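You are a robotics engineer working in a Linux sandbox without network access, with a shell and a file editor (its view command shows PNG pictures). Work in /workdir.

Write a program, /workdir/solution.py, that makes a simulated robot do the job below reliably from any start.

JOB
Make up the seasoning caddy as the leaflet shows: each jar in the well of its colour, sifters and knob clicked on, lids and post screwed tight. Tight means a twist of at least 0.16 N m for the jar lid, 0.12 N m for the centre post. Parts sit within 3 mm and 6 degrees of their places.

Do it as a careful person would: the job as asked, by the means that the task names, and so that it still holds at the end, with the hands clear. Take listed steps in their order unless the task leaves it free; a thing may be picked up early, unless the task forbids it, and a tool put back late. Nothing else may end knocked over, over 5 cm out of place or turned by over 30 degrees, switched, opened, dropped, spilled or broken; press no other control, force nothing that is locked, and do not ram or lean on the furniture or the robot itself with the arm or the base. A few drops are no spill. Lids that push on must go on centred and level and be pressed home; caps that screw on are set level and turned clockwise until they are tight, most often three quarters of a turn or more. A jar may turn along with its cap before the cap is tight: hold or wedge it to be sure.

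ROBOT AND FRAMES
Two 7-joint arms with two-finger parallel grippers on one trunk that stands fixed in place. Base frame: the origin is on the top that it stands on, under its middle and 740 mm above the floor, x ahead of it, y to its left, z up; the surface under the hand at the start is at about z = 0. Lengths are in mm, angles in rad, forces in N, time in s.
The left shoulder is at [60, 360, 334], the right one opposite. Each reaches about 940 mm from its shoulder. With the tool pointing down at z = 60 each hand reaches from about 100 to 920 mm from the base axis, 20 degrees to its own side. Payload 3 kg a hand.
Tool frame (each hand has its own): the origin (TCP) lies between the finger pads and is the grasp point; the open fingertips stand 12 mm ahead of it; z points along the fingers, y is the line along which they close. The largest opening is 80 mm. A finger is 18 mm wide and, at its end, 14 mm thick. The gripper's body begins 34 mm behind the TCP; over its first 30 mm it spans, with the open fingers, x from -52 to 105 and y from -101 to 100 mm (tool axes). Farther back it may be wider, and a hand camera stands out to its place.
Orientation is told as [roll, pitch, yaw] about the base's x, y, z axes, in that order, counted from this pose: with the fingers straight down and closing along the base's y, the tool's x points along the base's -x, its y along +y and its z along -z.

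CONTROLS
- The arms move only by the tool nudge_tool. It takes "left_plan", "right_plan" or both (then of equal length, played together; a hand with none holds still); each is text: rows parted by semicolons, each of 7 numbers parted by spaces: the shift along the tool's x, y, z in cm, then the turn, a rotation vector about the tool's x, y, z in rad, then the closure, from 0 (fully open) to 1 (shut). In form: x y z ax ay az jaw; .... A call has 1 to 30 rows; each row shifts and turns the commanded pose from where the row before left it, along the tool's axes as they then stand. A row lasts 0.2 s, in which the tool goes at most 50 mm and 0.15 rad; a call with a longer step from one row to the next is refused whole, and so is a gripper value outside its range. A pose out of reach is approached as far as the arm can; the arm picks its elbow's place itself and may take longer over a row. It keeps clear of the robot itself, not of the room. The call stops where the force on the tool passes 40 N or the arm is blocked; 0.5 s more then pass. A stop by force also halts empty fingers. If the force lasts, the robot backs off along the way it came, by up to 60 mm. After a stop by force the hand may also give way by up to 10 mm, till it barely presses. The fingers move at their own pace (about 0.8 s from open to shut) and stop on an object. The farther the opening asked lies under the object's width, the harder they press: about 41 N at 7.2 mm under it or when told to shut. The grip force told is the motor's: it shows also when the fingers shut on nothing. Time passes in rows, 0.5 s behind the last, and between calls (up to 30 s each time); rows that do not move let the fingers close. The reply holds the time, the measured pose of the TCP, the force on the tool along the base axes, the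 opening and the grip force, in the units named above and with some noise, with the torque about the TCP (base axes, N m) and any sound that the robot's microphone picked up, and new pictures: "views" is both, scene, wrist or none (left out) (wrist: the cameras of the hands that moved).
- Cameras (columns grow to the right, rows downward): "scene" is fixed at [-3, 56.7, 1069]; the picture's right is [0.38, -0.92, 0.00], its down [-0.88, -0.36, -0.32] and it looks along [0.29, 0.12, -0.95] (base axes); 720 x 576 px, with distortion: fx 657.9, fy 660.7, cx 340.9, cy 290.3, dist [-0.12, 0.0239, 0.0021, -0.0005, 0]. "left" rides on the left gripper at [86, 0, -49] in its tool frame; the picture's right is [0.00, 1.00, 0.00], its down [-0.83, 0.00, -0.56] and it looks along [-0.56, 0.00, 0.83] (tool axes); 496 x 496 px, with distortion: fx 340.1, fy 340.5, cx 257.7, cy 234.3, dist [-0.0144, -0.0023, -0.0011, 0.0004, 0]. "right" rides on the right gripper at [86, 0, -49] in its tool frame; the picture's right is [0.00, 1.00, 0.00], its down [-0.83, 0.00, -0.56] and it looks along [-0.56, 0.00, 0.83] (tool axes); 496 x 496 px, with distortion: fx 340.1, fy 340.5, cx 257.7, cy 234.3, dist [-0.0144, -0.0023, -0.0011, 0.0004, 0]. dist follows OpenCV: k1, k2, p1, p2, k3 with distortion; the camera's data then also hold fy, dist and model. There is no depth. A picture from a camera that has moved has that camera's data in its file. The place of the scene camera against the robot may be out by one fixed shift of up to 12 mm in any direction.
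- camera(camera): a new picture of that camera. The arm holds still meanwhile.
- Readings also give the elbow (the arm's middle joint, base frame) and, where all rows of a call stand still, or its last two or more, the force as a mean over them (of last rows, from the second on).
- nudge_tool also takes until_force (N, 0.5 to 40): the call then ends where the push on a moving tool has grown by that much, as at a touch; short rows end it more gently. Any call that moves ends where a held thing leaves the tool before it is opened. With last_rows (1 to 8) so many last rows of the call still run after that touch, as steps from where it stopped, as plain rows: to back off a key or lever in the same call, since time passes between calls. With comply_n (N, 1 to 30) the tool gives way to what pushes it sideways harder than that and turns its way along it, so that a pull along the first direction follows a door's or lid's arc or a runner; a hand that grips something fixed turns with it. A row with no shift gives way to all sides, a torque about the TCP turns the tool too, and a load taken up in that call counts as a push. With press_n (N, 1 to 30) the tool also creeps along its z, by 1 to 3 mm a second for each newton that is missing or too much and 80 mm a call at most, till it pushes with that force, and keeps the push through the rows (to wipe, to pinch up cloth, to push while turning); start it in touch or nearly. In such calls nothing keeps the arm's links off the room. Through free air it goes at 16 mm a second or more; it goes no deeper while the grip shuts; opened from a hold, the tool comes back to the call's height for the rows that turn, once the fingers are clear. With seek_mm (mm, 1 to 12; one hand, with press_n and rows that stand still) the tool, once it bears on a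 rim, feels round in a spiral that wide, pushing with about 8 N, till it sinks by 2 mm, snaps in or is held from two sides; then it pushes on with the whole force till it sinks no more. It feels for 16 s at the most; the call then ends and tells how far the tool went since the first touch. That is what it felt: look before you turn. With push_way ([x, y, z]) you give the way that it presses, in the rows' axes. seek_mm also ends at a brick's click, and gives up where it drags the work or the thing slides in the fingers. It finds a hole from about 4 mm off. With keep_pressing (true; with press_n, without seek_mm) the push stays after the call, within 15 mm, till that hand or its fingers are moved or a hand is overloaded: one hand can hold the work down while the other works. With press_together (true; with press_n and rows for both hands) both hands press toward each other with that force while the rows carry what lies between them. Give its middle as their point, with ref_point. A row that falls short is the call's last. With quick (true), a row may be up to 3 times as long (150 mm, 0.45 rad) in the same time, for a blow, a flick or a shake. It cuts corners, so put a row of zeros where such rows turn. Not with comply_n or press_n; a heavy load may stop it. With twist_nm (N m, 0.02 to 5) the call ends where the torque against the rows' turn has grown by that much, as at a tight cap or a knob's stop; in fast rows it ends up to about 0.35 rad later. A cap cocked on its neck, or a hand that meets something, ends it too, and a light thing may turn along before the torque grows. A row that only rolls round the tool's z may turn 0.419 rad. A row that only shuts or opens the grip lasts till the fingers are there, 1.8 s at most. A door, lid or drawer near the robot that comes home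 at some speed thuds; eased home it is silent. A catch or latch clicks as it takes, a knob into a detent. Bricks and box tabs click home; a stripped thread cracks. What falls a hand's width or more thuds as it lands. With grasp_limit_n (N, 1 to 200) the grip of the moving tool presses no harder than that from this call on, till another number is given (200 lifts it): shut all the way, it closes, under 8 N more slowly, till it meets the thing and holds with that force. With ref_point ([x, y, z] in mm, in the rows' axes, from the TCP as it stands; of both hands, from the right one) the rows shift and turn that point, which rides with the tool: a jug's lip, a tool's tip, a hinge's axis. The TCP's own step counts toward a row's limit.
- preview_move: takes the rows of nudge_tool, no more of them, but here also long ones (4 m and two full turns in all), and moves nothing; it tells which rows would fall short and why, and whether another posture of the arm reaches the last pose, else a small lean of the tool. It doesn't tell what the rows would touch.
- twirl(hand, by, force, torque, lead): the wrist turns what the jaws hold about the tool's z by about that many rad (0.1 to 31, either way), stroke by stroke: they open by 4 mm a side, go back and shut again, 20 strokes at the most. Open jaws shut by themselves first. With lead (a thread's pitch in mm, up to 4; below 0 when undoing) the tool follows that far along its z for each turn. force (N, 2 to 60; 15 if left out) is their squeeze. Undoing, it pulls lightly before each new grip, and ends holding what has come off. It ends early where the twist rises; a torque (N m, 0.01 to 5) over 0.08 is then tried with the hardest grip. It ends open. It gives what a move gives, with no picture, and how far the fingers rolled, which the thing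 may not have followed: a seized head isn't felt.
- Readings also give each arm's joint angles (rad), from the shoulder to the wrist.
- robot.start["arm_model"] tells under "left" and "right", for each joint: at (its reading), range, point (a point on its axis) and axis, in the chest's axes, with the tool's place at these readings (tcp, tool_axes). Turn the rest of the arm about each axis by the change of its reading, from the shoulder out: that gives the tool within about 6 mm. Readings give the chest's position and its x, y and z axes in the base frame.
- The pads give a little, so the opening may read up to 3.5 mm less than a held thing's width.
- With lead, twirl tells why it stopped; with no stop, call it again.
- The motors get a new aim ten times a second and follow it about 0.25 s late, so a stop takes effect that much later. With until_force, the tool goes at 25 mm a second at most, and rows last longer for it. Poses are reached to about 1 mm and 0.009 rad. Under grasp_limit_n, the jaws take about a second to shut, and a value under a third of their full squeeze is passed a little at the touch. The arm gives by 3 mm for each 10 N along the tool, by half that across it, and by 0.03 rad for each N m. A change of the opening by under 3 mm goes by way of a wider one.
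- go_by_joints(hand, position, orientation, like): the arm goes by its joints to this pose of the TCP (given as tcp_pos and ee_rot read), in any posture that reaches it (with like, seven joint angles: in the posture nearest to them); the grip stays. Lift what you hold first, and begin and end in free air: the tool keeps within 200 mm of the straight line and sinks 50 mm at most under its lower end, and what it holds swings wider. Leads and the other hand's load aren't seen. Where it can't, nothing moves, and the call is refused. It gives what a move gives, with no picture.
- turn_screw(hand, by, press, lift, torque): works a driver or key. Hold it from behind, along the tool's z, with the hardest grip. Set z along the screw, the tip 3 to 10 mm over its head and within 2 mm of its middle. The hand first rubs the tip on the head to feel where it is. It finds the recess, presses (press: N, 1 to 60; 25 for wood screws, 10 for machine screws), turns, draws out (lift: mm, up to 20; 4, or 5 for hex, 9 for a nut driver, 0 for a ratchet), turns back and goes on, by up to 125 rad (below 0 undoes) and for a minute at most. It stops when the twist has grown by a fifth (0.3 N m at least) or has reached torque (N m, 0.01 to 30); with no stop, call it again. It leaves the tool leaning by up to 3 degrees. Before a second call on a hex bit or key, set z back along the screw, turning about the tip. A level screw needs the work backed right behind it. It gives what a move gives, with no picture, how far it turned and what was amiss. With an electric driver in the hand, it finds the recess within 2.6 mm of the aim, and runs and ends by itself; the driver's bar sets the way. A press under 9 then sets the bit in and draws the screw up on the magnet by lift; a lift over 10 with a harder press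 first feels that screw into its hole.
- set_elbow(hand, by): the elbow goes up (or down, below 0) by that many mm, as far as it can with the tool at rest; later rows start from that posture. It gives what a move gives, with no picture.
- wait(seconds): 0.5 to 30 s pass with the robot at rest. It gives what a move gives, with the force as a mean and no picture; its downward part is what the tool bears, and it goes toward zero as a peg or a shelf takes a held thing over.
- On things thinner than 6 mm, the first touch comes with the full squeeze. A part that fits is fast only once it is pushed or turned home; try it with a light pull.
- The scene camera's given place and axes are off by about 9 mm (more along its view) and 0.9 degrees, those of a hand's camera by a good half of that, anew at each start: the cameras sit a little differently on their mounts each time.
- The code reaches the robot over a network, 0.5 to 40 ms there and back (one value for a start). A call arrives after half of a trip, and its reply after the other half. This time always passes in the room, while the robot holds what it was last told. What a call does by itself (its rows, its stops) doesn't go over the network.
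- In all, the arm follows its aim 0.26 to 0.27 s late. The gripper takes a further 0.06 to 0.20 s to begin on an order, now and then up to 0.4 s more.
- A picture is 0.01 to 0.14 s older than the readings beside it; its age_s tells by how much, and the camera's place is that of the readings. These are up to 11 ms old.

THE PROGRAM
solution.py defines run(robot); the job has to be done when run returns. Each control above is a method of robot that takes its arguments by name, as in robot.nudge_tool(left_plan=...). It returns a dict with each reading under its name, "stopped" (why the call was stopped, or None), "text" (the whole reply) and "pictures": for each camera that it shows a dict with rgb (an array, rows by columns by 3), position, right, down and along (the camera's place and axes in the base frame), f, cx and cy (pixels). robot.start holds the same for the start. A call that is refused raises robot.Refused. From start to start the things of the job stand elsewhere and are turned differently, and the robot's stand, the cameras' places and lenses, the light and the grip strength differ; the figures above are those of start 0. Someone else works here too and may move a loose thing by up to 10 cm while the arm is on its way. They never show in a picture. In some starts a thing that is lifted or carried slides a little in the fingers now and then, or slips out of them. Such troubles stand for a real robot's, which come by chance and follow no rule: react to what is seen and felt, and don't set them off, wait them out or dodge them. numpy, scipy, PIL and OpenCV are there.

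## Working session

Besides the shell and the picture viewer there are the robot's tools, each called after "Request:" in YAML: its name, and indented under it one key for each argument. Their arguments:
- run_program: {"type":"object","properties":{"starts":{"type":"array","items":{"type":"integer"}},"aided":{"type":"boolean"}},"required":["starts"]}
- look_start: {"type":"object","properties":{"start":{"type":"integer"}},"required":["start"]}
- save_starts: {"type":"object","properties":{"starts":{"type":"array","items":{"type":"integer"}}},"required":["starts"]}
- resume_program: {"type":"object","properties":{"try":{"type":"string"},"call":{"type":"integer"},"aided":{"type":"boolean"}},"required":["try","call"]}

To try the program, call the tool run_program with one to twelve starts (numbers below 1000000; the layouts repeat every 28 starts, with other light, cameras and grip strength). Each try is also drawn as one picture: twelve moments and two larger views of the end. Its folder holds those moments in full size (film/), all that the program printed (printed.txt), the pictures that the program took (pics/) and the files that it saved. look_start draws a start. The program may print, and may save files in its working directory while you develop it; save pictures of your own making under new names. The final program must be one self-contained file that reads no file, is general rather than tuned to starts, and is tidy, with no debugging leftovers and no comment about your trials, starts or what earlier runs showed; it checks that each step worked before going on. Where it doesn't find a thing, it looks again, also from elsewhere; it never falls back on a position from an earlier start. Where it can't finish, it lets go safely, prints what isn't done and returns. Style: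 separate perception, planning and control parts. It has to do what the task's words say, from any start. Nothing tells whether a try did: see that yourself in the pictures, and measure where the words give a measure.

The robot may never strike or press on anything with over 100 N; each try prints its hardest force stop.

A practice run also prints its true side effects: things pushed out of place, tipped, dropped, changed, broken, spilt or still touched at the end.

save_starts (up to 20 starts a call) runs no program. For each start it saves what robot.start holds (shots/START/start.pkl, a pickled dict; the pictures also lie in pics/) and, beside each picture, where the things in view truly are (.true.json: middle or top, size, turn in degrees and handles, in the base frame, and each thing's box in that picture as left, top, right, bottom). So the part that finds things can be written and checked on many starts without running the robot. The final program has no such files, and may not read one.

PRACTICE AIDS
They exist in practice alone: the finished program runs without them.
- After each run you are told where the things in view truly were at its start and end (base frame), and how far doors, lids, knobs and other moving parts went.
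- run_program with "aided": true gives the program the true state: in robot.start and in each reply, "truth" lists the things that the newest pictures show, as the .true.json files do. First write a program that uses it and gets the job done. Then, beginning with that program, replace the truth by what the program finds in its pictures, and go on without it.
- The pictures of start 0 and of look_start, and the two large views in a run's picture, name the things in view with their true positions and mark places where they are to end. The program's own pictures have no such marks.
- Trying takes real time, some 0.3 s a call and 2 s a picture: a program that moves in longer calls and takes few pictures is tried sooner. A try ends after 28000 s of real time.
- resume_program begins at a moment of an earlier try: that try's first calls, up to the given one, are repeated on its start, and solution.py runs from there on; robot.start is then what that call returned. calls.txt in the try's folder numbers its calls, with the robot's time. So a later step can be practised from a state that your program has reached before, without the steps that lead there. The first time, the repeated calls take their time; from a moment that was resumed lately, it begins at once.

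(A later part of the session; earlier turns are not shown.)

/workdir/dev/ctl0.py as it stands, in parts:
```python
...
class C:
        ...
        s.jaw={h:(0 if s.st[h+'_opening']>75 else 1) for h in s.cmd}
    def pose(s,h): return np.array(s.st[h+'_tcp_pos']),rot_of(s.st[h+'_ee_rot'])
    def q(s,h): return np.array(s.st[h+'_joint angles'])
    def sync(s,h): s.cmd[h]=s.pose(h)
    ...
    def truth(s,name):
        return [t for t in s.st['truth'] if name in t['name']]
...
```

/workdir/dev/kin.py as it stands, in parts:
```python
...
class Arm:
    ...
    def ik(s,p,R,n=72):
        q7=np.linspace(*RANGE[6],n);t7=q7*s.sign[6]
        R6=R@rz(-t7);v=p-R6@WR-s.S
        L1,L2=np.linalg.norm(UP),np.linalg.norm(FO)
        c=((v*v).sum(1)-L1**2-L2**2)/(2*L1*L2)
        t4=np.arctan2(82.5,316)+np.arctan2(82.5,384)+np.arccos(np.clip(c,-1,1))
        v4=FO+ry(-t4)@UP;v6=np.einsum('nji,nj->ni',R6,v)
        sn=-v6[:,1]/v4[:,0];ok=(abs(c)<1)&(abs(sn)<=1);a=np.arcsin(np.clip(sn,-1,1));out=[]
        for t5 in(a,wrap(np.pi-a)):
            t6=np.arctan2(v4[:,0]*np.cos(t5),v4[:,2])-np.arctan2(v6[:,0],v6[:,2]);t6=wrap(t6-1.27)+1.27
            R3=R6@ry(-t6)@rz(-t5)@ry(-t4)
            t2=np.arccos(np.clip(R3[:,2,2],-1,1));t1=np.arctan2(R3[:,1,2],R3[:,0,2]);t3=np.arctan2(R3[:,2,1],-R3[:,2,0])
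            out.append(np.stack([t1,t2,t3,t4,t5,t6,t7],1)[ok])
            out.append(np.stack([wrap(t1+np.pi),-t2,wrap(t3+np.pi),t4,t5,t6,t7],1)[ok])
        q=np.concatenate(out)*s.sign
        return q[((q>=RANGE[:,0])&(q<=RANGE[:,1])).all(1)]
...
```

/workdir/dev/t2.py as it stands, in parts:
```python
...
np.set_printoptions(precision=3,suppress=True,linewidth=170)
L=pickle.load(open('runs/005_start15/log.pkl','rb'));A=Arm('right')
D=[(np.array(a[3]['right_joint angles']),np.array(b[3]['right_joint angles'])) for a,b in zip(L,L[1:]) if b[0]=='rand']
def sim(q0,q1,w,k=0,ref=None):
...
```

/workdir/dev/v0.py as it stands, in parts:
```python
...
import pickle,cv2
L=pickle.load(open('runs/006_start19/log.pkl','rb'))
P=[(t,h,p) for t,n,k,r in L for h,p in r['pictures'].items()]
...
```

View /workdir/dev/m.jpg

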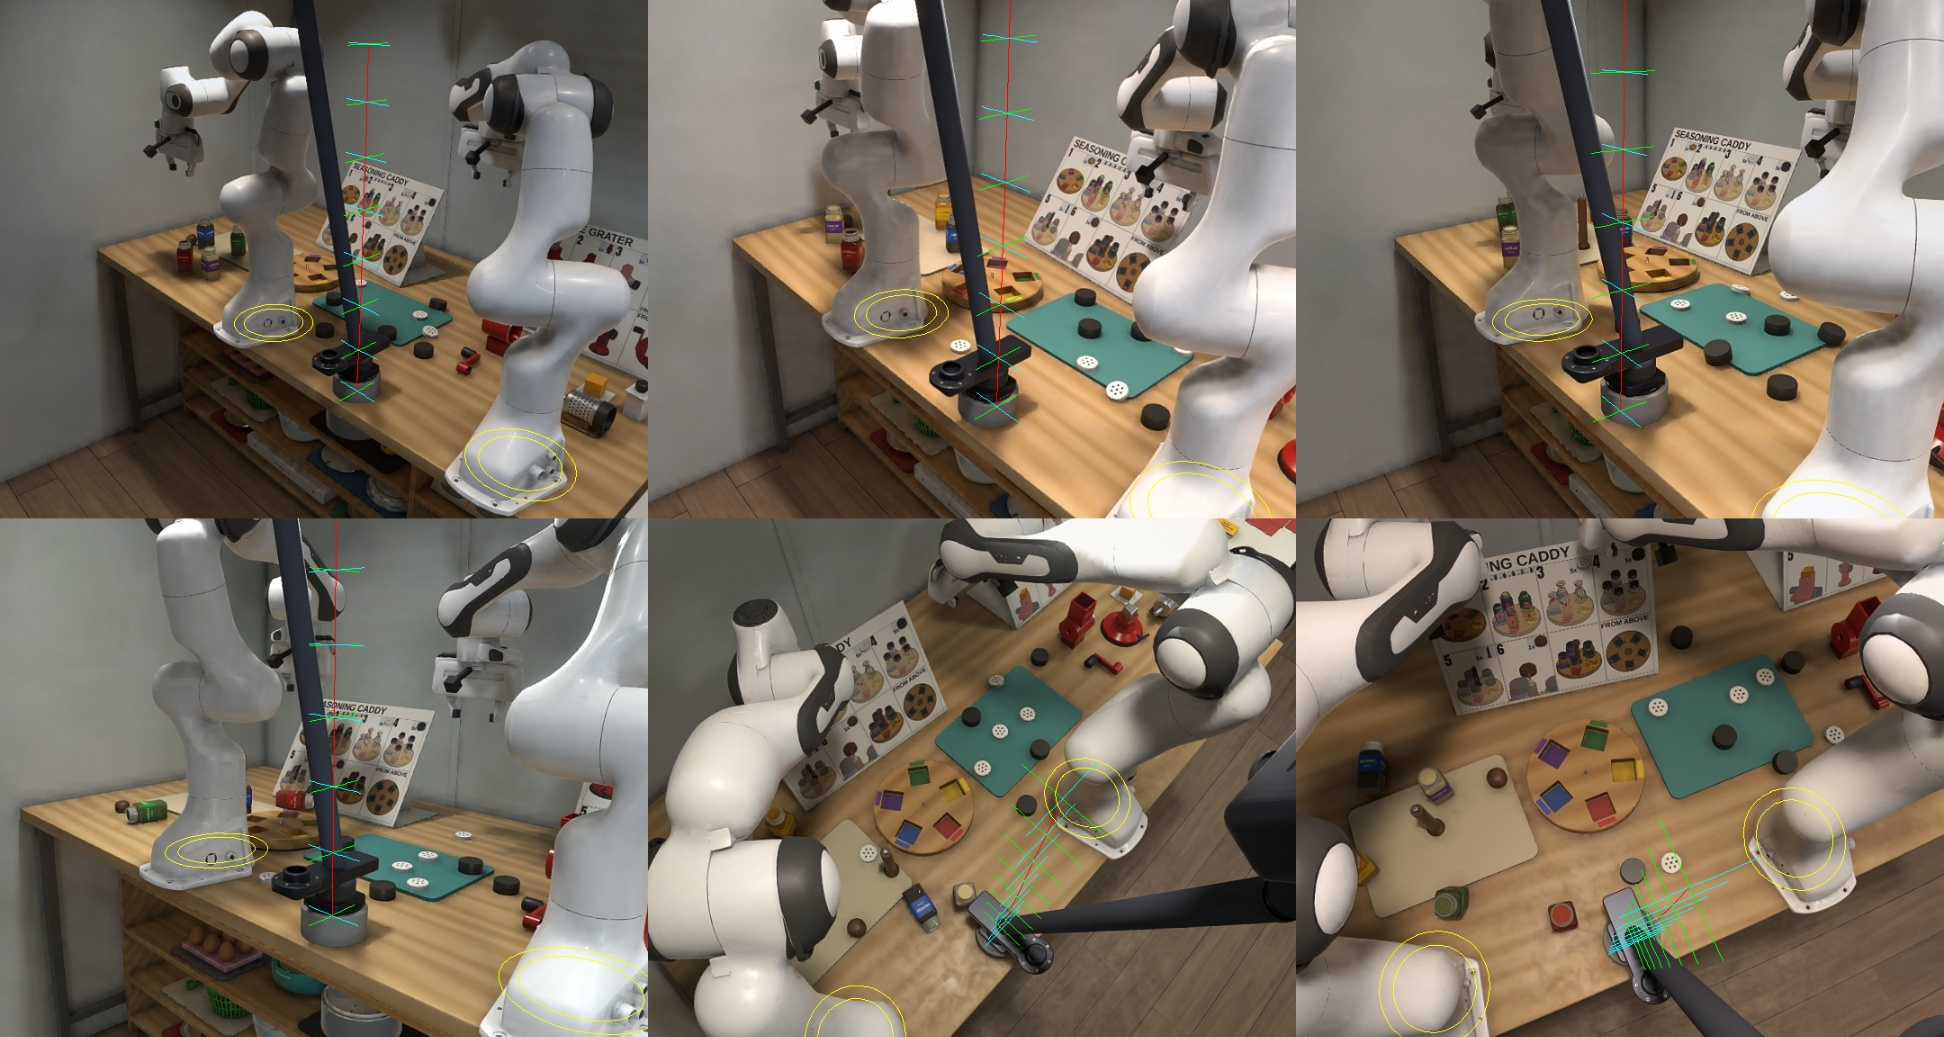

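```bash
mkdir -p /workdir/src; cd /workdir/src; cat > s0_head.py <<'E'
"""Make up the seasoning caddy: jars into their wells, then sifters, lids, centre post and knob.

Lengths are in mm, angles in rad, forces in N.  A pose is a 4 x 4 matrix in the base frame.  A part's own
frame has its origin in the middle of its foot and z along its axis.
"""
import heapq
from dataclasses import dataclass, field

import cv2
import numpy as np
from scipy import ndimage
from scipy.spatial import cKDTree
from scipy.spatial.transform import Rotation

HANDS = ("left", "right")
UP = np.array([0.0, 0.0, 1.0])
TURN = 2 * np.pi


class Trouble(Exception):
    """A step did not work out; the caller may look again and try another way."""


# ======================================================================================================
# Geometry
# ======================================================================================================

def _spin(angle, i, j):
    angle = np.asarray(angle, float)
    pose = np.zeros(angle.shape + (4, 4)) + np.eye(4)
    pose[..., i, i] = pose[..., j, j] = np.cos(angle)
    pose[..., j, i] = np.sin(angle)
    pose[..., i, j] = -np.sin(angle)
    return pose


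def rot_x(angle):
    return _spin(angle, 1, 2)


def rot_y(angle):
    return _spin(angle, 2, 0)


def rot_z(angle):
    return _spin(angle, 0, 1)


def shift(vector):
    vector = np.asarray(vector, float)
    pose = np.zeros(vector.shape[:-1] + (4, 4)) + np.eye(4)
    pose[..., :3, 3] = vector
    return pose


def twist(vector):
    """The pose of a shift (first three numbers) with a rotation vector (last three)."""
    vector = np.asarray(vector, float)
    pose = shift(vector[..., :3])
    pose[..., :3, :3] = Rotation.from_rotvec(vector[..., 3:]).as_matrix()
    return pose


def untwist(pose):
    return np.concatenate([pose[..., :3, 3], Rotation.from_matrix(pose[..., :3, :3]).as_rotvec()], -1)


def inverse(pose):
    return np.linalg.inv(pose)


def place(pose, points):
    """Points (n, 3) carried by one pose or by a stack of poses."""
    return points @ np.swapaxes(pose[..., :3, :3], -1, -2) + pose[..., None, :3, 3]


def length(vectors):
    return np.linalg.norm(vectors, axis=-1)


def unit(vectors):
    return vectors / np.maximum(length(vectors), 1e-9)[..., None]


def wrap(angle):
    return (angle + np.pi) % TURN - np.pi


def lean(pose):
    """How far a pose's z axis is from pointing up."""
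    return np.arccos(np.clip(pose[..., 2, 2], -1, 1))


def grid(*axes):
    return np.stack(np.meshgrid(*axes, indexing="ij"), -1).reshape(-1, len(axes)).astype(float)


TOOL_DOWN = np.diag([-1.0, 1.0, -1.0, 1.0])


def pose_from_reading(position, angles):
    return shift(position) @ rot_z(angles[2]) @ rot_y(angles[1]) @ rot_x(angles[0]) @ TOOL_DOWN


def angles_of(tool):
    return Rotation.from_matrix((tool @ TOOL_DOWN)[:3, :3]).as_euler("xyz")


E
cat > s3_arm.py <<'E'
# ======================================================================================================
# Planning: the arms and the room that they move in
# ======================================================================================================

JOINT_RANGE = np.array([[-2.862, 2.862], [-1.727, 1.727], [-2.862, 2.862], [0.105, 3.036],
                        [-2.862, 2.862], [-0.575, 3.124], [-3.647, 2.076]])
UPPER_ARM, FOREARM, WRIST = np.array([[82.5, 0, 316], [-82.5, 0, 384], [-88, 0, 207]])
SHOULDER = {"left": np.array([60.0, 360, 334]), "right": np.array([60.0, -360, 334])}

# Balls (x, y, z, radius) that fill each link in its own frame, and the hand in the tool frame.
LINK_BALLS = [np.array(balls, float) for balls in (
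    [(0, -80, 0, 55), (0, -30, 0, 58), (0, 0, -120, 60), (0, 0, -180, 60), (0, -35, -65, 58)],
    [(0, 30, 0, 58), (0, 80, 0, 55), (0, 35, 65, 58), (0, 0, 120, 58), (0, 0, 170, 57)],
    [(0, 0, 216, 58), (25, 15, 262, 55), (82, 60, 316, 54), (82, 20, 316, 54)],
    [(0, -20, 0, 54), (0, -60, 0, 54), (-82, 0, 100, 57), (-55, -18, 40, 56), (-82, 0, 55, 55)],
    [(0, 30, 0, 48), (0, 82, 0, 48), (0, 0, -225, 55), (0, 45, -180, 42), (0, 78, -135, 32),
     (0, 88, -95, 30), (0, 92, -55, 32)],
    [(0, -9, 0, 48), (-45, 0, 0, 45), (-88, 0, -38, 45), (-88, 0, 0, 45), (-88, 0, 35, 45),
     (-88, 0, 75, 45)])]
LINK_OF_BALL = np.concatenate([[link] * len(balls) for link, balls in enumerate(LINK_BALLS)])
HAND_BALLS = np.concatenate([
    grid([0], np.linspace(-76, 76, 7), [-76], [28]),                    # body
    grid([-14, 14], np.linspace(-90, 90, 13), [-45], [11]),             # its front edges
    grid([-38, 38], [-22, 0, 22], [-58, -85], [15]),                    # camera bracket
    grid([0], [-62, 62], [-125], [28]),                                 # grip on the last link
    [(93, 0, -64, 19), (66, 0, -76, 13), (55, 0, -125, 28)]])           # camera and its stalk
FINGER_BALLS = np.concatenate([grid([-4, 4], [5, 9], [7], [5]), grid([-2, 2], [8], [-3], [8]),
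                               [(0, 10, -14, 10), (0, 13, -26, 13)]])


def hand_balls(opening):
    finger = FINGER_BALLS + [0, opening / 2, 0, 0]
    return np.concatenate([HAND_BALLS, finger, finger * [1, -1, 1, 1]])


def carry_balls(pose, balls):
    centres = place(pose, balls[:, :3])
    return np.concatenate([centres, np.broadcast_to(balls[:, 3:], centres.shape[:-1] + (1,))], -1)


def ball_gap(first, second):
    """Smallest distance between two sets of balls, for each entry of their leading axes."""
    apart = length(first[..., :, None, :3] - second[..., None, :, :3])
    return (apart - first[..., :, None, 3] - second[..., None, :, 3]).min((-1, -2))


def joint_margin(joints):
    return np.minimum(joints - JOINT_RANGE[:, 0], JOINT_RANGE[:, 1] - joints)


def awkwardness(joints):
    """Cost of a posture: joints near their ends, a swung-out elbow, a twisted or stretched arm."""
    near_end = np.maximum(0, 0.3 - joint_margin(joints)) ** 2 @ [20, 20, 20, 8, 20, 20, 20]
    stretched = 12 * np.maximum(0, 1.05 - joints[..., 3]) ** 2
    return near_end + stretched + 0.6 * abs(joints[..., 2]) + 0.25 * joints[..., 4] ** 2


class Arm:
    """Kinematics of one arm.  All methods take stacks of postures or poses."""

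    def __init__(self, hand):
        self.hand = hand
        self.shoulder = SHOULDER[hand]
        self.sign = np.array([1, 1, 1, 1, 1, 1, 1] if hand == "right" else [-1, 1, -1, 1, -1, 1, -1])

    def frames(self, joints):
        angles = joints * self.sign
        frame, frames = shift(self.shoulder), []
        for index, offset in enumerate([None, None, None, UPPER_ARM, FOREARM, None, WRIST]):
            if offset is not None:
                frame = frame @ shift(offset)
            frame = frame @ (rot_y if index % 2 else rot_z)(angles[..., index])
            frames.append(frame)
        return frames

    def tool(self, joints):
        return self.frames(joints)[-1]

    def balls(self, joints):
        """The balls of the links, and the tool's pose."""
        frames = self.frames(joints)
        return np.concatenate([carry_balls(f, b) for f, b in zip(frames, LINK_BALLS)], -2), frames[-1]

    def follow(self, joints, tools):
        """The postures that the robot's own least-motion control takes along a row of tool poses."""
        path = []
        for target in tools:
            for _ in range(3):
                frames = np.array(self.frames(joints))
                tool = frames[-1]
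                axes = frames[np.arange(7), :3, [2, 1, 2, 1, 2, 1, 2]] * self.sign[:, None]
                jacobian = np.hstack([np.cross(axes, tool[:3, 3] - frames[:, :3, 3]) / 1000, axes]).T
                error = np.r_[(target[:3, 3] - tool[:3, 3]) / 1000, untwist(target @ inverse(tool))[3:]]
                joints = joints + jacobian.T @ np.linalg.solve(jacobian @ jacobian.T + 1e-5 * np.eye(6), error)
            if length(error[:3]) > 5e-4 or joint_margin(joints).min() < 0.02:
                break
            path.append(joints)
        return np.array(path).reshape(-1, 7)

    def postures(self, tools, samples=64):
        """Postures that reach the tool poses, as the pose's index and the joint angles of each."""
        last = np.linspace(*JOINT_RANGE[6], samples + 2)[1:-1] * self.sign[6]
        wrist = tools[:, None, :3, :3] @ rot_z(-last)[:, :3, :3]
        reach = tools[:, None, :3, 3] - wrist @ WRIST - self.shoulder
        upper, fore = length(UPPER_ARM), length(FOREARM)
        bend = ((reach ** 2).sum(-1) - upper ** 2 - fore ** 2) / (2 * upper * fore)
        index, sample = np.nonzero(abs(bend) < 1)
        wrist, reach, t7 = wrist[index, sample], reach[index, sample], last[sample]
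        t4 = np.arctan2(82.5, 316) + np.arctan2(82.5, 384) + np.arccos(bend[index, sample])
        from_forearm = FOREARM + rot_y(-t4)[:, :3, :3] @ UPPER_ARM
        from_wrist = np.einsum("nji,nj->ni", wrist, reach)
        sine = -from_wrist[:, 1] / from_forearm[:, 0]
        roll = np.arcsin(np.clip(sine, -1, 1))
        found = []
        for t5 in (roll, wrap(np.pi - roll)):
            t6 = (np.arctan2(from_forearm[:, 0] * np.cos(t5), from_forearm[:, 2])
                  - np.arctan2(from_wrist[:, 0], from_wrist[:, 2]))
            t6 = wrap(t6 - 1.27) + 1.27
            arm = wrist @ (rot_y(-t6) @ rot_z(-t5) @ rot_y(-t4))[:, :3, :3]
            t1, t3 = np.arctan2(arm[:, 1, 2], arm[:, 0, 2]), np.arctan2(arm[:, 2, 1], -arm[:, 2, 0])
            t2 = np.arccos(np.clip(arm[:, 2, 2], -1, 1))
            found += [np.stack([t1, t2, t3, t4, t5, t6, t7], 1),
                      np.stack([wrap(t1 + np.pi), -t2, wrap(t3 + np.pi), t4, t5, t6, t7], 1)]
        joints = np.concatenate(found) * self.sign
        good = np.tile(abs(sine) <= 1, 4) & (joint_margin(joints).min(1) > 0.04)
        return np.tile(index, 4)[good], joints[good]


ARMS = {hand: Arm(hand) for hand in HANDS}


def other_hand(hand):
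    return HANDS[1 - HANDS.index(hand)]


def stand_points():
    """Points on the robot's fixed parts: the feet of the arms, and the mast with its bracket."""
    angle = np.linspace(0, TURN, 80, endpoint=False)
    cos, sin = np.cos(angle), np.sin(angle)
    points = []
    for z in np.arange(0, 141, 10):
        front, back, side = (np.interp(z, [10, 20, 70, 140], sizes)
                             for sizes in ([74, 68, 63, 58], [156, 135, 125, 60], [84, 72, 66, 58]))
        ring = np.c_[np.where(cos > 0, front, back) * cos, side * sin * (1 + 0.35 * np.maximum(0, -cos)), 0 * cos]
        points += [ring + [*shoulder[:2], z] for shoulder in SHOULDER.values()]
    for z in np.arange(0, 1000, 10):
        radius = 54 if z < 80 else 24
        points.append(np.c_[radius * cos - 0.28 * max(0, z - 100), radius * sin, z + 0 * cos][::4])
    points.append(grid(np.arange(-140, 85, 8), np.arange(-30, 31, 10), [80, 95, 110]))
    return np.concatenate(points)


STAND = stand_points()


class Room:
    """Everything that one arm must keep off: table, walls, things, the robot itself."""

    FAR = 45.0

    def __init__(self, hand, points, walls, other_joints):
        self.arm = ARMS[hand]
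        self.things = cKDTree(np.concatenate([points, [[0, 0, -1e4]]]), balanced_tree=False)
        self.stand = cKDTree(STAND, balanced_tree=False)
        self.walls = walls
        self.other = None
        if other_joints is not None:
            links, tool = ARMS[other_hand(hand)].balls(other_joints)
            self.other = np.concatenate([links, carry_balls(tool, hand_balls(80)[::3] + [0, 0, 0, 8])])

    def _gaps(self, tree, balls):
        apart, _ = tree.query(balls[..., :3], distance_upper_bound=self.FAR + balls[..., 3].max())
        return apart - balls[..., 3]

    def gap(self, balls):
        """Free distance around each set of balls, the table top left aside; the robot gets more room."""
        back, left, right = self.walls
        x, y, _, radius = np.moveaxis(balls, -1, 0)
        walls = np.minimum(back - x, np.minimum(left - y, y - right)) - radius - 10
        gaps = np.minimum(self._gaps(self.things, balls), self._gaps(self.stand, balls) - 8)
        return np.minimum(np.minimum(gaps, walls).min(-1), self.FAR)

    def hand_gap(self, tools, opening):
        balls = carry_balls(tools, hand_balls(opening))
        above_table = (balls[..., 2] - balls[..., 3])[..., :len(HAND_BALLS)].min(-1)
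        return np.minimum(self.gap(balls), above_table)

    def arm_gap(self, joints, load=None):
        """Free distance around the links, and between the arm, its hand and the rest of the robot."""
        links, tool = self.arm.balls(joints)
        hand = HAND_BALLS[::2] if load is None else np.concatenate([HAND_BALLS[::2], load])
        hand = carry_balls(tool, np.concatenate([hand, HAND_BALLS[-3:-2], [(0, 45, 0, 12), (0, -45, 0, 12)]]))
        moving, outer = links[..., LINK_OF_BALL >= 2, :], links[..., LINK_OF_BALL >= 4, :]
        gaps = [self.gap(moving) - 12, (moving[..., 2] - moving[..., 3]).min(-1) - 20,
                ball_gap(np.concatenate([outer, hand], -2), links[..., LINK_OF_BALL <= 1, :]) - 12,
                ball_gap(hand, links[..., (LINK_OF_BALL >= 2) & (LINK_OF_BALL <= 4), :]) + 12]
        if self.other is not None:
            gaps.append(ball_gap(np.concatenate([moving, hand], -2), self.other) - 35)
        return np.min(gaps, 0)

    def best_postures(self, tools, near=None, tries=3):
        """For each tool pose the least awkward posture with free links: its cost (inf if none), its angles."""
        costs, chosen = np.full(len(tools), np.inf), np.zeros((len(tools), 7))
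        index, joints = self.arm.postures(tools)
        cost = awkwardness(joints)
        if near is not None:
            cost = cost + 0.5 * abs(joints - near).max(1)
        for _ in range(tries):
            if not len(index):
                break
            order = np.lexsort((cost, index))
            first = order[np.r_[True, np.diff(index[order]) > 0]]
            gap = self.arm_gap(joints[first])
            free = first[gap > 0]
            costs[index[free]] = cost[free] + np.maximum(0, 20 - gap[gap > 0]) / 20
            chosen[index] = np.where(np.isinf(costs[index])[:, None], 0, chosen[index])
            chosen[index[first]] = joints[first]
            keep = np.isinf(costs[index]) & (abs(joints - chosen[index]).max(1) > 0.35)
            index, joints, cost = index[keep], joints[keep], cost[keep]
        return costs, chosen

    def sight(self, eyes, target, skip):
        """Whether nothing stands between each eye and the target; `skip` mm round the target don't count."""
        reach = length(eyes - target)[:, None]
        along = skip + (reach - skip) * np.linspace(0, 1, 24)
        points = target + unit(eyes - target)[:, None] * along[..., None]
        balls = np.concatenate([points, np.zeros(along.shape + (1,))], -1)
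        columns = np.min([length(points[..., :2] - s[:2]).min(1) for s in SHOULDER.values()], 0)
        return (self._gaps(self.things, balls).min(1) > 10) & (self._gaps(self.stand, balls).min(1) > 10) & (
            columns > 75)


class Route:
    """Finds a way through joint space that rises clear of loose things and keeps off all that is known."""

    CRUISE = 135.0

    def __init__(self, room, start, goal, opening, load, rng):
        self.room, self.opening, self.load, self.rng = room, opening, load, rng
        self.ends = np.array([start, goal])
        self.end_tools = room.arm.tool(self.ends)
        self.end_gaps, self.end_heights = self._measure(self.ends)[:2]

    def _measure(self, joints):
        tools = self.room.arm.tool(joints)
        hand = hand_balls(self.opening)
        balls = carry_balls(tools, hand if self.load is None else np.concatenate([hand, self.load]))
        gaps = np.minimum(self.room.gap(balls), self.room.arm_gap(joints, self.load) + 15)
        return gaps, (balls[..., 2] - balls[..., 3]).min(-1), tools

    def _free(self, joints, margin, slope):
        """Whether each posture is free.  Near the two ends less room will do, as they have less."""
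        gaps, heights, tools = self._measure(joints)
        offsets = tools[:, None, :3, 3] - self.end_tools[:, :3, 3]
        gap_needed = (np.minimum(self.end_gaps, 8) - 2.5 + 0.01 * margin * length(offsets)).min(1)
        height_needed = (self.end_heights - 8 + slope * np.maximum(0, length(offsets[..., :2]) - 15)).min(1)
        return (gaps > np.minimum(gap_needed, margin)) & (heights > np.minimum(height_needed, self.CRUISE))

    def _leg_free(self, first, second, margin, slope):
        steps = int(abs(second - first) @ [24, 24, 14, 18, 10, 10, 5]) + 3
        return self._free(np.linspace(first, second, steps)[1:-1], margin, slope).all()

    def _above(self, end):
        """Postures straight above one end of the way."""
        rise = np.arange(1, 9) * 35.0
        joints = self.room.arm.follow(self.ends[end], shift(rise[:, None] * UP) @ self.end_tools[end])
        enough = np.searchsorted(rise, self.CRUISE + 10 - self.end_heights[end])
        return [joints[i] for i in sorted({min(i, len(joints) - 1) for i in (enough, enough + 2, 7)}) if i >= 0]

    def _random(self, count):
        mix = self.rng.uniform(0, 1, (count, 1))
        joints = self.ends[0] * mix + self.ends[1] * (1 - mix)
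        joints += self.rng.normal([0, -0.4, 0, -0.35, 0, 0.3, 0], [0.4, 0.3, 0.25, 0.3, 0.3, 0.3, 0.4], (count, 7))
        return np.clip(joints, JOINT_RANGE[:, 0] + 0.1, JOINT_RANGE[:, 1] - 0.1)

    def _search(self, nodes, margin, slope):
        """Shortest way from the first node to the second; legs are checked only when they are needed."""
        cost = abs(nodes[:, None] - nodes).max(-1) + 0.4
        queue, reached = [(0.0, 0.0, 0, 0)], {}
        while queue:
            _, so_far, node, before = heapq.heappop(queue)
            if node in reached or node and not self._leg_free(nodes[before], nodes[node], margin, slope):
                continue
            reached[node] = reached.get(before, []) + [nodes[node]]
            if node == 1:
                return reached[node]
            for after in set(range(len(nodes))) - set(reached):
                total = so_far + cost[node, after]
                heapq.heappush(queue, (total + (after != 1) * cost[after, 1], total, after, node))
        return None

    def find(self, direct=True):
        """The postures to go through, the start included, or None."""
        above = self._above(0) + self._above(1)
        for count, margin, slope in ((0, 20, 1.2), (24, 16, 0.8), (60, 10, 0.2))[0 if direct else 1:]:
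            extra = np.array(above + list(self._random(count))).reshape(-1, 7)
            nodes = np.concatenate([self.ends, extra[self._free(extra, margin, slope)] if len(extra) else extra])
            way = self._search(nodes, margin, slope)
            if way:
                return way
        return None


E
cd /workdir; cat > dev/t5.py <<'E'
import time,pickle,glob,re
exec(open('src/s0_head.py').read()+open('src/s3_arm.py').read())
np.set_printoptions(precision=2,suppress=True,linewidth=170)
for f in ['runs/009_start17','runs/009_start19','runs/009_start20','runs/010_start19','runs/005_start15']:
    try:L=pickle.load(open(f+'/log.pkl','rb'))
    except Exception as e:continue
    last=None;mins=[]
    for t,n,k,r in L:
        if 'left_joint angles' not in r:continue
        for h in HANDS:
            q=np.array(r[h+'_joint angles']);room=Room(h,np.zeros((0,3)),(2000,2000,-2000),np.array(r[other_hand(h)+'_joint angles']))
            g=room.arm_gap(q);m=re.search(h+r' hand out of reach.*would meet (.{12})',r['text'])
            err=length(ARMS[h].tool(q)[:3,3]-r[h+'_tcp_pos'])
            if (m or g<0) and (last is None or abs(q-last).max()>.05):print(f[-7:],h,q,round(g),m and m.group(1),round(err,1));last=q
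room=Room('left',np.random.uniform([200,0,0],[600,600,100],(20000,3)),(800,1000,-2000),np.array(r['right_joint angles']))
T=shift([300,400,150])@rot_z(np.arange(24)*TURN/24)[:,None]@rot_y(np.linspace(-.5,1,12))@TOOL_DOWN;T=T.reshape(-1,4,4)
t=time.time();g=room.hand_gap(T,60);print(time.time()-t);t=time.time();c,q=room.best_postures(T);print(time.time()-t,np.isfinite(c).sum(),abs(room.arm.tool(q)-T)[np.isfinite(c)].max())
i=np.argsort(c)[[0,60]];t=time.time();w=Route(room,q[i[0]],q[i[1]],60,None,np.random.default_rng(0)).find();print(time.time()-t,np.array(w))
E
python dev/t5.py
```

```text
start17 left [ 1.78 -1.72 -1.32  2.87 -1.37  1.82 -3.64] 33 the robot's  0.1
start19 left [-0.14 -0.59 -0.18  2.63 -0.12  1.09 -0.24] -22 None 0.7
start19 right [ 0.8   0.78  0.38  1.16 -0.28  1.26  0.57] -30 None 0.1
start19 left [ 0.72  0.53  0.56  1.9  -0.28  1.32  0.14] -24 the other ar 0.3
start19 right [ 0.18 -0.61 -0.11  2.87 -0.08  0.89  0.14] -24 None 0.2
start19 left [ 0.86  0.86  0.47  1.65 -0.39  1.25  0.2 ] -4 None 0.9
start19 right [ 0.18 -0.61 -0.11  2.87 -0.08  0.89  0.14] -15 None 0.3
start19 left [ 0.86  0.87  0.47  1.63 -0.39  1.26  0.2 ] -8 None 0.7
start19 right [ 0.18 -0.61 -0.11  2.87 -0.08  0.89  0.14] -18 None 0.3
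start19 left [ 0.86  0.88  0.47  1.63 -0.39  1.26  0.2 ] -7 None 1.0
start19 right [ 0.18 -0.61 -0.11  2.87 -0.08  0.89  0.14] -18 None 0.3
start19 left [ 0.86  0.87  0.47  1.63 -0.39  1.25  0.2 ] -7 None 0.4
start19 right [ 0.18 -0.61 -0.11  2.87 -0.08  0.89  0.14] -17 None 0.3
start19 left [ 0.87  0.89  0.47  1.63 -0.39  1.25  0.2 ] -1 None 0.9
start19 right [ 0.18 -0.61 -0.11  2.87 -0.08  0.89  0.14] -12 None 0.3
start19 left [ 0.86  0.88  0.47  1.63 -0.39  1.25  0.2 ] -3 None 0.8
start19 right [ 0.18 -0.61 -0.11  2.87 -0.08  0.89  0.14] -14 None 0.3
start19 left [ 0.86  0.88  0.47  1.63 -0.39  1.25  0.2 ] -3 None 0.8
start19 right [ 0.18 -0.61 -0.11  2.87 -0.08  0.89  0.14] -14 None 0.3
start19 left [ 0.85  0.83  0.48  1.65 -0.37  1.28  0.2 ] -22 the other ar 0.5
start19 right [ 0.18 -0.61 -0.11  2.87 -0.08  0.89  0.14] -34 None 0.3
start19 left [ 0.61  0.48  0.53  1.93 -0.18  1.31  0.22] -39 the other ar 0.7
start19 right [ 0.18 -0.61 -0.11  2.87 -0.09  0.89  0.14] -31 None 0.4
start19 left [ 0.61  0.47  0.53  1.93 -0.18  1.31  0.22] -38 the other ar 0.5
start19 right [ 0.18 -0.61 -0.11  2.87 -0.08  0.89  0.14] -30 None 0.3
start19 left [ 0.61  0.47  0.53  1.93 -0.18  1.31  0.22] -38 the other ar 0.4
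start19 right [ 0.18 -0.61 -0.11  2.87 -0.08  0.89  0.14] -30 None 0.3
start19 left [ 0.61  0.47  0.53  1.93 -0.18  1.31  0.22] -38 the other ar 0.4
start19 right [ 0.18 -0.61 -0.11  2.87 -0.08  0.89  0.14] -30 None 0.3
start19 left [ 0.61  0.47  0.53  1.93 -0.18  1.31  0.22] -38 the other ar 0.4
start19 right [ 0.18 -0.61 -0.11  2.87 -0.08  0.89  0.14] -30 None 0.3
start19 left [ 0.61  0.47  0.53  1.93 -0.18  1.31  0.22] -38 None 0.5
start19 right [ 0.18 -0.61 -0.11  2.87 -0.08  0.89  0.14] -30 None 0.3
start19 left [ 0.6   0.39  0.55  1.91 -0.14  1.4   0.2 ] -28 the other ar 0.6
start19 right [ 0.18 -0.61 -0.11  2.87 -0.08  0.89  0.14] -28 None 0.4
start20 right [-0.7  -0.9   1.89  2.72  2.86  0.72 -1.97] -11 the robot's  0.3
start19 left [-0.33 -1.72  1.26  3.04  1.28  1.75 -0.74] -36 None 0.1
start19 left [-0.34 -1.72  1.36  3.04  1.38  1.75 -0.74] -51 None 0.3
0.032566070556640625
0.3703432083129883 203 1.8474111129762605e-12
0.07779550552368164 [[-0.19  0.12  0.09  2.55 -0.09  1.48 -0.04]
 [-1.09  0.02  0.98  2.63 -0.09  1.36 -0.04]]
```

```bash
cd /workdir; df -h . | tail -1; du -sh runs; cat > src/s5_rig.py <<'E'
# ======================================================================================================
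# Control
# ======================================================================================================

class Rig:
    """The robot's controls, with its latest readings."""

    def __init__(self, robot):
        self.robot = robot
        self.state = robot.start
        self.jaw = {hand: min(max(1 - self.opening(hand) / 80, 0), 1) for hand in HANDS}
        self.sounds = []

    def tool(self, hand):
        return pose_from_reading(self.state[hand + "_tcp_pos"], self.state[hand + "_ee_rot"])

    def joints(self, hand):
        return np.array(self.state[hand + "_joint angles"])

    def opening(self, hand):
        return self.state[hand + "_opening"]

    def _call(self, control, **arguments):
        try:
            reply = getattr(self.robot, control)(**arguments)
        except self.robot.Refused as refusal:
            raise Trouble(f"{control} was refused: {refusal}") from None
        if "left_tcp_pos" in reply:
            self.state = reply
        if reply.get("heard"):
            self.sounds.append(str(reply["heard"]))
        return reply

    def picture(self, hand):
        return self._call("camera", camera=hand)["pictures"][hand]

    def glide(self, hand, joints, tool=None):
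        """Goes by the joints to a posture, or to a tool pose in the posture nearest to it."""
        tool = ARMS[hand].tool(joints) if tool is None else tool
        reply = self._call("go_by_joints", hand=hand, position=tool[:3, 3].tolist(),
                           orientation=angles_of(tool).tolist(), like=np.asarray(joints).tolist())
        if reply["stopped"] or length(self.tool(hand)[:3, 3] - tool[:3, 3]) > 6:
            raise Trouble(f"the {hand} arm did not arrive: {reply['stopped']}")

    def travel(self, hand, way):
        """Goes through a row of postures, in legs short enough to be taken straight."""
        for first, second in zip(way, way[1:]):
            legs = int(abs(second - first)[:6].max() / 1.1) + 1
            for joints in np.linspace(first, second, legs + 1)[1:]:
                self.glide(hand, joints)

    def nudge(self, hand, steps, **options):
        """Plays steps (poses relative to the tool); tells whether the call was stopped early."""
        rows = [[*(untwist(step) / [10, 10, 10, 1, 1, 1]), self.jaw[hand]] for step in steps]
        plan = "; ".join(" ".join(f"{number:.5f}" for number in row) for row in rows)
        reply = self._call("nudge_tool", **{hand + "_plan": plan}, **options)
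        if "out of reach" in reply["text"]:
            raise Trouble(f"the {hand} arm fell short")
        return bool(reply["stopped"])

    def slide(self, hand, offset, step=25.0, **options):
        """Shifts the tool by an offset given in base axes."""
        rows = min(int(length(np.asarray(offset)) / step) + 1, 30)
        return self.nudge(hand, [shift(self.tool(hand)[:3, :3].T @ offset / rows)] * rows, **options)

    def set_opening(self, hand, opening, **options):
        self.jaw[hand] = min(max(1 - opening / 80, 0), 1)
        self.nudge(hand, [np.eye(4)], **options)


E
cat > src/s4_look.py <<'E'
def plan_look(room, mount, target, distance, near, opening, seen_from=(), pitches=(0, 0.3, 0.6, 0.9, 1.2),
              floor=60.0, steep=0.3):
    """Postures (best first, with costs) from which the hand's camera shows the target, if possible anew."""
    yaw, pitch = grid(np.arange(24) * TURN / 24, pitches).T
    turn = rot_z(yaw) @ rot_y(pitch) @ TOOL_DOWN
    ray = (turn @ mount)[:, :3, :3] @ unit(np.array([0, -0.06, 1]))
    eyes = target - distance * ray
    tools = shift(eyes - (turn @ mount)[:, :3, 3]) @ turn
    lowest = carry_balls(tools, hand_balls(opening)) @ [0, 0, 1, -1]
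    usable = np.flatnonzero((lowest.min(1) > floor) & (room.hand_gap(tools, opening) > 22)
                            & room.sight(eyes, target, 62))
    cost, joints = room.best_postures(tools[usable], near)
    cost += steep * np.arccos(-ray[usable, 2])
    for eye in seen_from:
        cost += 6 * np.maximum(0, 0.8 - np.arccos(np.clip(ray[usable] @ unit(target - eye), -1, 1)))
    return [(cost[i], joints[i]) for i in np.argsort(cost)[:4] if np.isfinite(cost[i])]


def plan_rest(room, near):
    """Postures in which an arm is out of the other's way: high, drawn in, turned to its own side."""
    side = np.sign(room.arm.shoulder[1])
    bearing = side * np.radians(np.arange(80, -21, -10))
    tools = shift(room.arm.shoulder * [1, 1, 0]) @ rot_z(bearing) @ shift([340, 0, 470]) @ TOOL_DOWN
    cost, joints = room.best_postures(tools)
    free = np.isfinite(cost) & (room.hand_gap(tools, 80) > 30)
    return list(joints[free][:3])


E
cat > dev/collect.py <<'E'
import pickle,time
class Rec:
    def __init__(s,robot):s.r=robot;s.start=robot.start;s.Refused=robot.Refused
    def __getattr__(s,n):return getattr(s.r,n)
def run(robot):
    rig=Rig(robot);rng=np.random.default_rng(0);V=[];truth={}
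    def note(st):
        for t in st.get('truth',[]):
            if not any(k[0]==t['name'] and length(np.array(k[1])-t['centre'])<5 for k in truth):truth[(t['name'],tuple(t['centre']))]=t
    note(robot.start)
    mount={}
    for h in HANDS:
        p=robot.start['pictures'][h];c=shift(p['position']);c[:3,:3]=np.stack([p['right'],p['down'],p['along']],1);mount[h]=inverse(rig.tool(h))@c
    cad=[t for t in truth.values() if t['name']=='caddy base'];y0=cad[0]['centre'][1] if cad else 410
    walls=(800,y0+620,-2000)
    def points():
        P=[np.zeros((0,3))]
        for t in truth.values():
            s=np.array(t['size']);r=max(s[:2])/2*1.3 if not t['tilt'] else max(s)/2+8;z=t['foot_top_z'][1]
            if 'board' in t['name']:continue
            if 'leaflet' in t['name']:P.append(grid(np.arange(-100,101,15),np.arange(-215,216,15),[z,z/2])+[*t['centre'][:2],0]);continue
            if 'caddy' in t['name']:r=112
            g=grid(np.arange(-r,r+1,10),np.arange(-r,r+1,10),[z,z/2]);P.append(g[length(g[:,:2])<r]+[*t['centre'][:2],0])
        return np.concatenate(P)
    def room(h):return Room(h,points(),walls,rig.joints(other_hand(h)))
    def go(h,goals,cruise):
        for q in goals:
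            r=Route(room(h),rig.joints(h),q,80,None,rng);r.CRUISE=cruise;w=r.find()
            if w is None:print('no route');continue
            try:rig.travel(h,w);return True
            except Trouble as e:print(e,q)
    active=[None]
    def use(h,cruise):
        o=other_hand(h)
        if active[0]!=h:go(o,plan_rest(room(o),None),cruise)
        active[0]=h
    def snap(h,tag):
        p=dict(rig.picture(h));note(rig.state);p['png']=cv2.imencode('.png',p.pop('rgb'))[1]
        V.append(dict(pic=p,hand=h,tool=rig.tool(h),opening=rig.opening(h),tag=tag))
    def look(h,P,d,tag,cruise=135,**k):
        use(h,cruise);t=time.time();pl=plan_look(room(h),mount[h],np.array(P,float),d,rig.joints(h),80,**k)
        if not pl:print('no look',h,P,tag);return
        if go(h,[q for c,q in pl],cruise):snap(h,tag);return V[-1]['pic']['position']
    try:
        for h in HANDS:
            p=dict(robot.start['pictures'][h]);p['png']=cv2.imencode('.png',p.pop('rgb'))[1];V.append(dict(pic=p,hand=h,tool=rig.tool(h),opening=80,tag='start'))
        for h,s in(('right',-1),('left',1)):
            use(h,300);c,q=room(h).best_postures((shift([360,s*330,430])@rot_z(s*1.2)@TOOL_DOWN)[None]);go(h,q,300);snap(h,'side')
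        for h,ys in(('left',[1000,750,500,250]),('right',[0,-250,-500,-750])):
            for i,y in enumerate(ys):
                if y>y0+600 or y<y0-900:continue
                for x in([170,450] if i%2 else[450,170]):look(h,[x,y,0],470,'survey',300,floor=300,steep=2.5)
        cad=[t for t in truth.values() if t['name']=='caddy base'][0]['centre']
        for h in('right','left'):
            seen=[]
            for d in(230,200,260,200):
                e=look(h,[cad[0],cad[1],28],d,'caddy',seen_from=seen)
                if e is not None:seen.append(e)
            for t in sorted(truth.values(),key=lambda t:t['centre'][1]):
                if not any(k in t['name'] for k in('jar','sifter','centre post','carrying')):continue
                if (t['centre'][1]>30)!=(h=='left'):continue
                seen=[]
                for k in range(2):
                    e=look(h,t['centre'],200,t['name']+str(t['centre']),seen_from=seen)
                    if e is not None:seen.append(e)
    finally:
        pickle.dump(dict(views=V,truth=list(truth.values()),end=rig.state.get('truth')),open('data.pkl','wb'))
    print(rig.state['time'],len(V),len(truth))
E
cat src/s0_head.py src/s3_arm.py src/s4_look.py src/s5_rig.py dev/collect.py > solution.py
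```

```text
/dev/vda        252G  1.7G   80G   3% /
224M	runs
```

Request:
run_program:
  starts: [0,7,6,10]
  aided: true

```text
start 0: the program ran to its end; ended at 198 s after 155 calls; force stops 0; side effects: none; picture: runs/011_start0/film.png
truly, at the start (base frame, mm): caddy base middle [292.0, 302.0, 20.0], turned -90.0 degrees; turmeric jar middle [384.0, 731.0, 56.0], turned 99.0 degrees; oregano jar middle [477.0, 597.0, 22.0], turned 120.0 degrees; garlic jar middle [495.0, 680.0, 48.0], turned -54.0 degrees; pepper jar middle [252.0, 595.0, 56.0], turned -81.0 degrees; sifter middle [133.0, 93.0, 5.0], turned 141.0 degrees; jar lid middle [233.0, 57.0, 19.0], turned -90.0 degrees; sifter middle [262.0, 124.0, 13.0], turned 46.0 degrees; jar lid middle [233.0, -23.0, 19.0], turned -90.0 degrees; sifter middle [539.0, 69.0, 5.0], turned 92.0 degrees; jar lid middle [343.0, -48.0, 19.0], turned 116.0 degrees; sifter middle [393.0, 137.0, 13.0], turned 27.0 degrees; jar lid middle [121.0, -141.0, 11.0], turned 50.0 degrees; sifter middle [346.0, 69.0, 13.0], turned -94.0 degrees; jar lid middle [324.0, -155.0, 16.0], turned -54.0 degrees; centre post middle [309.0, 463.0, 77.0], turned 159.0 degrees
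truly, at the end (base frame, mm): caddy base middle [292.0, 302.0, 20.0], turned -90.0 degrees; paprika jar middle [142.0, 751.0, 28.0], turned -91.0 degrees; turmeric jar middle [384.0, 731.0, 56.0], turned 99.0 degrees; oregano jar middle [477.0, 597.0, 22.0], turned 120.0 degrees; garlic jar middle [495.0, 680.0, 48.0], turned -54.0 degrees; pepper jar middle [252.0, 595.0, 56.0], turned -81.0 degrees; sifter middle [133.0, 93.0, 5.0], turned 141.0 degrees; jar lid middle [233.0, 57.0, 19.0], turned -90.0 degrees; sifter middle [262.0, 124.0, 13.0], turned 46.0 degrees; jar lid middle [233.0, -23.0, 19.0], turned -90.0 degrees; sifter middle [539.0, 69.0, 5.0], turned 92.0 degrees; jar lid middle [343.0, -48.0, 19.0], turned 116.0 degrees; sifter middle [393.0, 137.0, 13.0], turned 27.0 degrees; jar lid middle [121.0, -141.0, 11.0], turned 50.0 degrees; sifter middle [346.0, 69.0, 13.0], turned -94.0 degrees; jar lid middle [324.0, -155.0, 16.0], turned -54.0 degrees
197.8 56 17

start 7: the program ran to its end; ended at 295 s after 181 calls; force stops 0; side effects: none; picture: runs/011_start7/film.png
truly, at the start (base frame, mm): caddy base middle [295.0, 503.0, 20.0], turned -91.0 degrees; paprika jar middle [76.0, 796.0, 48.0], turned -139.0 degrees; turmeric jar middle [172.0, 1001.0, 48.0], turned -97.0 degrees; oregano jar middle [124.0, 570.0, 48.0], turned 10.0 degrees; garlic jar middle [89.0, 674.0, 48.0], turned -138.0 degrees; pepper jar middle [397.0, 834.0, 56.0], turned 111.0 degrees; sifter middle [230.0, 104.0, 13.0], turned -167.0 degrees; jar lid middle [233.0, 232.0, 19.0], turned -33.0 degrees; sifter middle [514.0, 260.0, 5.0], turned 157.0 degrees; jar lid middle [422.0, 168.0, 18.0], turned -132.0 degrees; sifter middle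 [86.0, 467.0, 5.0], turned 149.0 degrees; jar lid middle [380.0, 69.0, 19.0], turned -21.0 degrees; sifter middle [21.0, 137.0, 5.0], turned -171.0 degrees; jar lid middle [324.0, 331.0, 19.0], turned -65.0 degrees; sifter middle [139.0, 189.0, 5.0], turned 131.0 degrees; jar lid middle [291.0, 6.0, 11.0], turned 67.0 degrees
truly, at the end (base frame, mm): caddy base middle [295.0, 503.0, 20.0], turned -91.0 degrees; paprika jar middle [76.0, 796.0, 48.0], turned -139.0 degrees; turmeric jar middle [172.0, 1001.0, 48.0], turned -97.0 degrees; garlic jar middle [89.0, 674.0, 48.0], turned -138.0 degrees; sifter middle [230.0, 104.0, 13.0], turned -167.0 degrees; jar lid middle [233.0, 232.0, 19.0], turned -33.0 degrees; sifter middle [514.0, 260.0, 5.0], turned 157.0 degrees; jar lid middle [422.0, 168.0, 18.0], turned -132.0 degrees; jar lid middle [380.0, 69.0, 19.0], turned -21.0 degrees; sifter middle [21.0, 137.0, 5.0], turned -171.0 degrees; jar lid middle [324.0, 331.0, 19.0], turned -65.0 degrees; sifter middle [139.0, 189.0, 5.0], turned 131.0 degrees; jar lid middle [291.0, 6.0, 11.0], turned 67.0 degrees; carrying knob middle [244.0, 667.0, 23.0], turned 16.0 degrees; beige cutting board middle [311.0, 799.0, 4.0], turned -91.0 degrees
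go_by_joints was refused: it found no way there; nothing moved [ 0.39565951 -0.81659053 -1.21116412  2.97947728 -1.08105537  0.88365122
 -2.94263077]
no route
no route
no route
go_by_joints was refused: it found no way there; nothing moved [-2.05667887  1.2568904   1.3968938   2.88933896 -1.18499017  1.99682289
  0.57921538]
go_by_joints was refused: it found no way there; nothing moved [-2.21250442  1.38746474  1.38047269  2.80484343 -1.16776742  2.08083507
  0.66726154]
295.1 58 26

start 6: the program ran to its end; ended at 236 s after 200 calls; force stops 2, the hardest at 48 N; side effects: none; picture: runs/011_start6/film.png
truly, at the start (base frame, mm): caddy base middle [310.0, -90.0, 20.0], turned -90.0 degrees; turmeric jar middle [501.0, 163.0, 48.0], turned 26.0 degrees; garlic jar middle [100.0, 1.0, 48.0], turned 54.0 degrees; pepper jar middle [150.0, 74.0, 22.0], turned -103.0 degrees; sifter middle [281.0, -253.0, 13.0], turned 129.0 degrees; jar lid middle [215.0, -383.0, 19.0], turned 43.0 degrees; sifter middle [320.0, 71.0, 13.0], turned -135.0 degrees; jar lid middle [33.0, -487.0, 11.0], turned -91.0 degrees; sifter middle [317.0, -355.0, 13.0], turned -20.0 degrees; jar lid middle [146.0, -255.0, 11.0], turned 106.0 degrees; sifter middle [301.0, -439.0, 13.0], turned -172.0 degrees; jar lid middle [393.0, -598.0, 11.0], turned 126.0 degrees; sifter middle [423.0, -460.0, 11.0], turned 91.0 degrees; jar lid middle [393.0, -335.0, 19.0], turned -40.0 degrees; centre post middle [258.0, 61.0, 77.0], turned 20.0 degrees; carrying knob middle [218.0, 197.0, 23.0], turned -44.0 degrees
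truly, at the end (base frame, mm): caddy base middle [310.0, -89.0, 20.0], turned -90.0 degrees; paprika jar middle [337.0, 335.0, 56.0], turned -14.0 degrees; turmeric jar middle [503.0, 409.0, 48.0], turned -8.0 degrees; oregano jar middle [264.0, 449.0, 48.0], turned -64.0 degrees; garlic jar middle [100.0, 1.0, 48.0], turned 54.0 degrees; pepper jar middle [147.0, 74.0, 22.0], turned -103.0 degrees; sifter middle [281.0, -253.0, 13.0], turned 129.0 degrees; jar lid middle [215.0, -383.0, 19.0], turned 43.0 degrees; sifter middle [320.0, 71.0, 13.0], turned -135.0 degrees; sifter middle [317.0, -355.0, 13.0], turned -20.0 degrees; jar lid middle [146.0, -255.0, 11.0], turned 106.0 degrees; sifter middle [301.0, -439.0, 13.0], turned -172.0 degrees; jar lid middle [393.0, -598.0, 11.0], turned 126.0 degrees; sifter middle [423.0, -460.0, 11.0], turned 91.0 degrees; jar lid middle [393.0, -335.0, 19.0], turned -40.0 degrees; centre post middle [201.0, 109.0, 19.0], turned 57.0 degrees
the right arm did not arrive: stopped (right hand): the force on the tool passed its limit at 48 N (the readings are from after the stop); the commanded pose is now the measured one [ 0.9642412   0.97556958 -0.03857552  1.20123935 -0.1031154   2.1580837
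 -0.12515385]
go_by_joints was refused: it found no way there; nothing moved [-1.82365535 -0.023711   -0.84573421  2.91565731  0.39530476  1.11223811
  0.13898462]
the left arm did not arrive: stopped (left hand): the arm was blocked (hand on something outside); the commanded pose is now the measured one [ 0.43842559  0.48883782 -0.0098922   2.13024816  1.08688434  1.42175156
  0.49116923]
the left arm did not arrive: stopped (left hand): the arm was blocked (hand on something outside); the commanded pose is now the measured one [0.51609521 0.59987497 0.01081007 1.90006967 0.49335846 1.76212591
 0.31507692]
the left arm did not arrive: stopped (left hand): the arm was blocked (hand on something outside); the commanded pose is now the measured one [0.51934298 0.69557283 0.13991913 1.73358991 0.31671823 1.8523301
 0.31507692]
the left arm did not arrive: stopped (left hand): the force on the tool passed its limit at 40 N (the readings are from after the stop); the commanded pose is now the measured one [ 0.14234537  0.82449222  0.04995431  1.53838683 -0.1013376   1.97917842
 -0.03710769]
236.1 68 23

start 10: the program ran to its end; ended at 254 s after 178 calls; force stops 0; side effects: none; picture: runs/011_start10/film.png
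truly, at the start (base frame, mm): caddy base middle [275.0, 411.0, 20.0], turned -92.0 degrees; paprika jar middle [461.0, 558.0, 22.0], turned 34.0 degrees; oregano jar middle [117.0, 715.0, 22.0], turned 83.0 degrees; pepper jar middle [294.0, 573.0, 56.0], turned 75.0 degrees; sifter middle [279.0, 80.0, 13.0], turned 85.0 degrees; jar lid middle [292.0, 241.0, 19.0], turned 65.0 degrees; sifter middle [74.0, 227.0, 5.0], turned -4.0 degrees; jar lid middle [343.0, -103.0, 11.0], turned -37.0 degrees; sifter middle [564.0, 120.0, 5.0], turned -147.0 degrees; sifter middle [366.0, 81.0, 13.0], turned 166.0 degrees; jar lid middle [165.0, 37.0, 11.0], turned 16.0 degrees; sifter middle [229.0, 9.0, 13.0], turned -90.0 degrees; jar lid middle [367.0, -15.0, 19.0], turned -72.0 degrees; centre post middle [386.0, 677.0, 77.0], turned -165.0 degrees; carrying knob middle [116.0, 825.0, 15.0], turned 3.0 degrees; seasoning caddy leaflet middle [596.0, 479.0, 133.0], turned -90.0 degrees
truly, at the end (base frame, mm): caddy base middle [275.0, 411.0, 20.0], turned -92.0 degrees; paprika jar middle [461.0, 558.0, 22.0], turned 34.0 degrees; turmeric jar middle [356.0, 823.0, 56.0], turned 73.0 degrees; oregano jar middle [117.0, 715.0, 22.0], turned 83.0 degrees; garlic jar middle [446.0, 891.0, 48.0], turned -79.0 degrees; pepper jar middle [294.0, 573.0, 56.0], turned 75.0 degrees; sifter middle [279.0, 80.0, 13.0], turned 85.0 degrees; jar lid middle [292.0, 241.0, 19.0], turned 65.0 degrees; sifter middle [74.0, 227.0, 5.0], turned -4.0 degrees; jar lid middle [343.0, -103.0, 11.0], turned -37.0 degrees; sifter middle [564.0, 120.0, 5.0], turned -147.0 degrees; sifter middle [366.0, 81.0, 13.0], turned 166.0 degrees; jar lid middle [165.0, 37.0, 11.0], turned 16.0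 degrees; sifter middle [229.0, 9.0, 13.0], turned -90.0 degrees; jar lid middle [367.0, -15.0, 19.0], turned -72.0 degrees; centre post middle [386.0, 677.0, 77.0], turned -165.0 degrees
no route
no route
253.8 58 20
```

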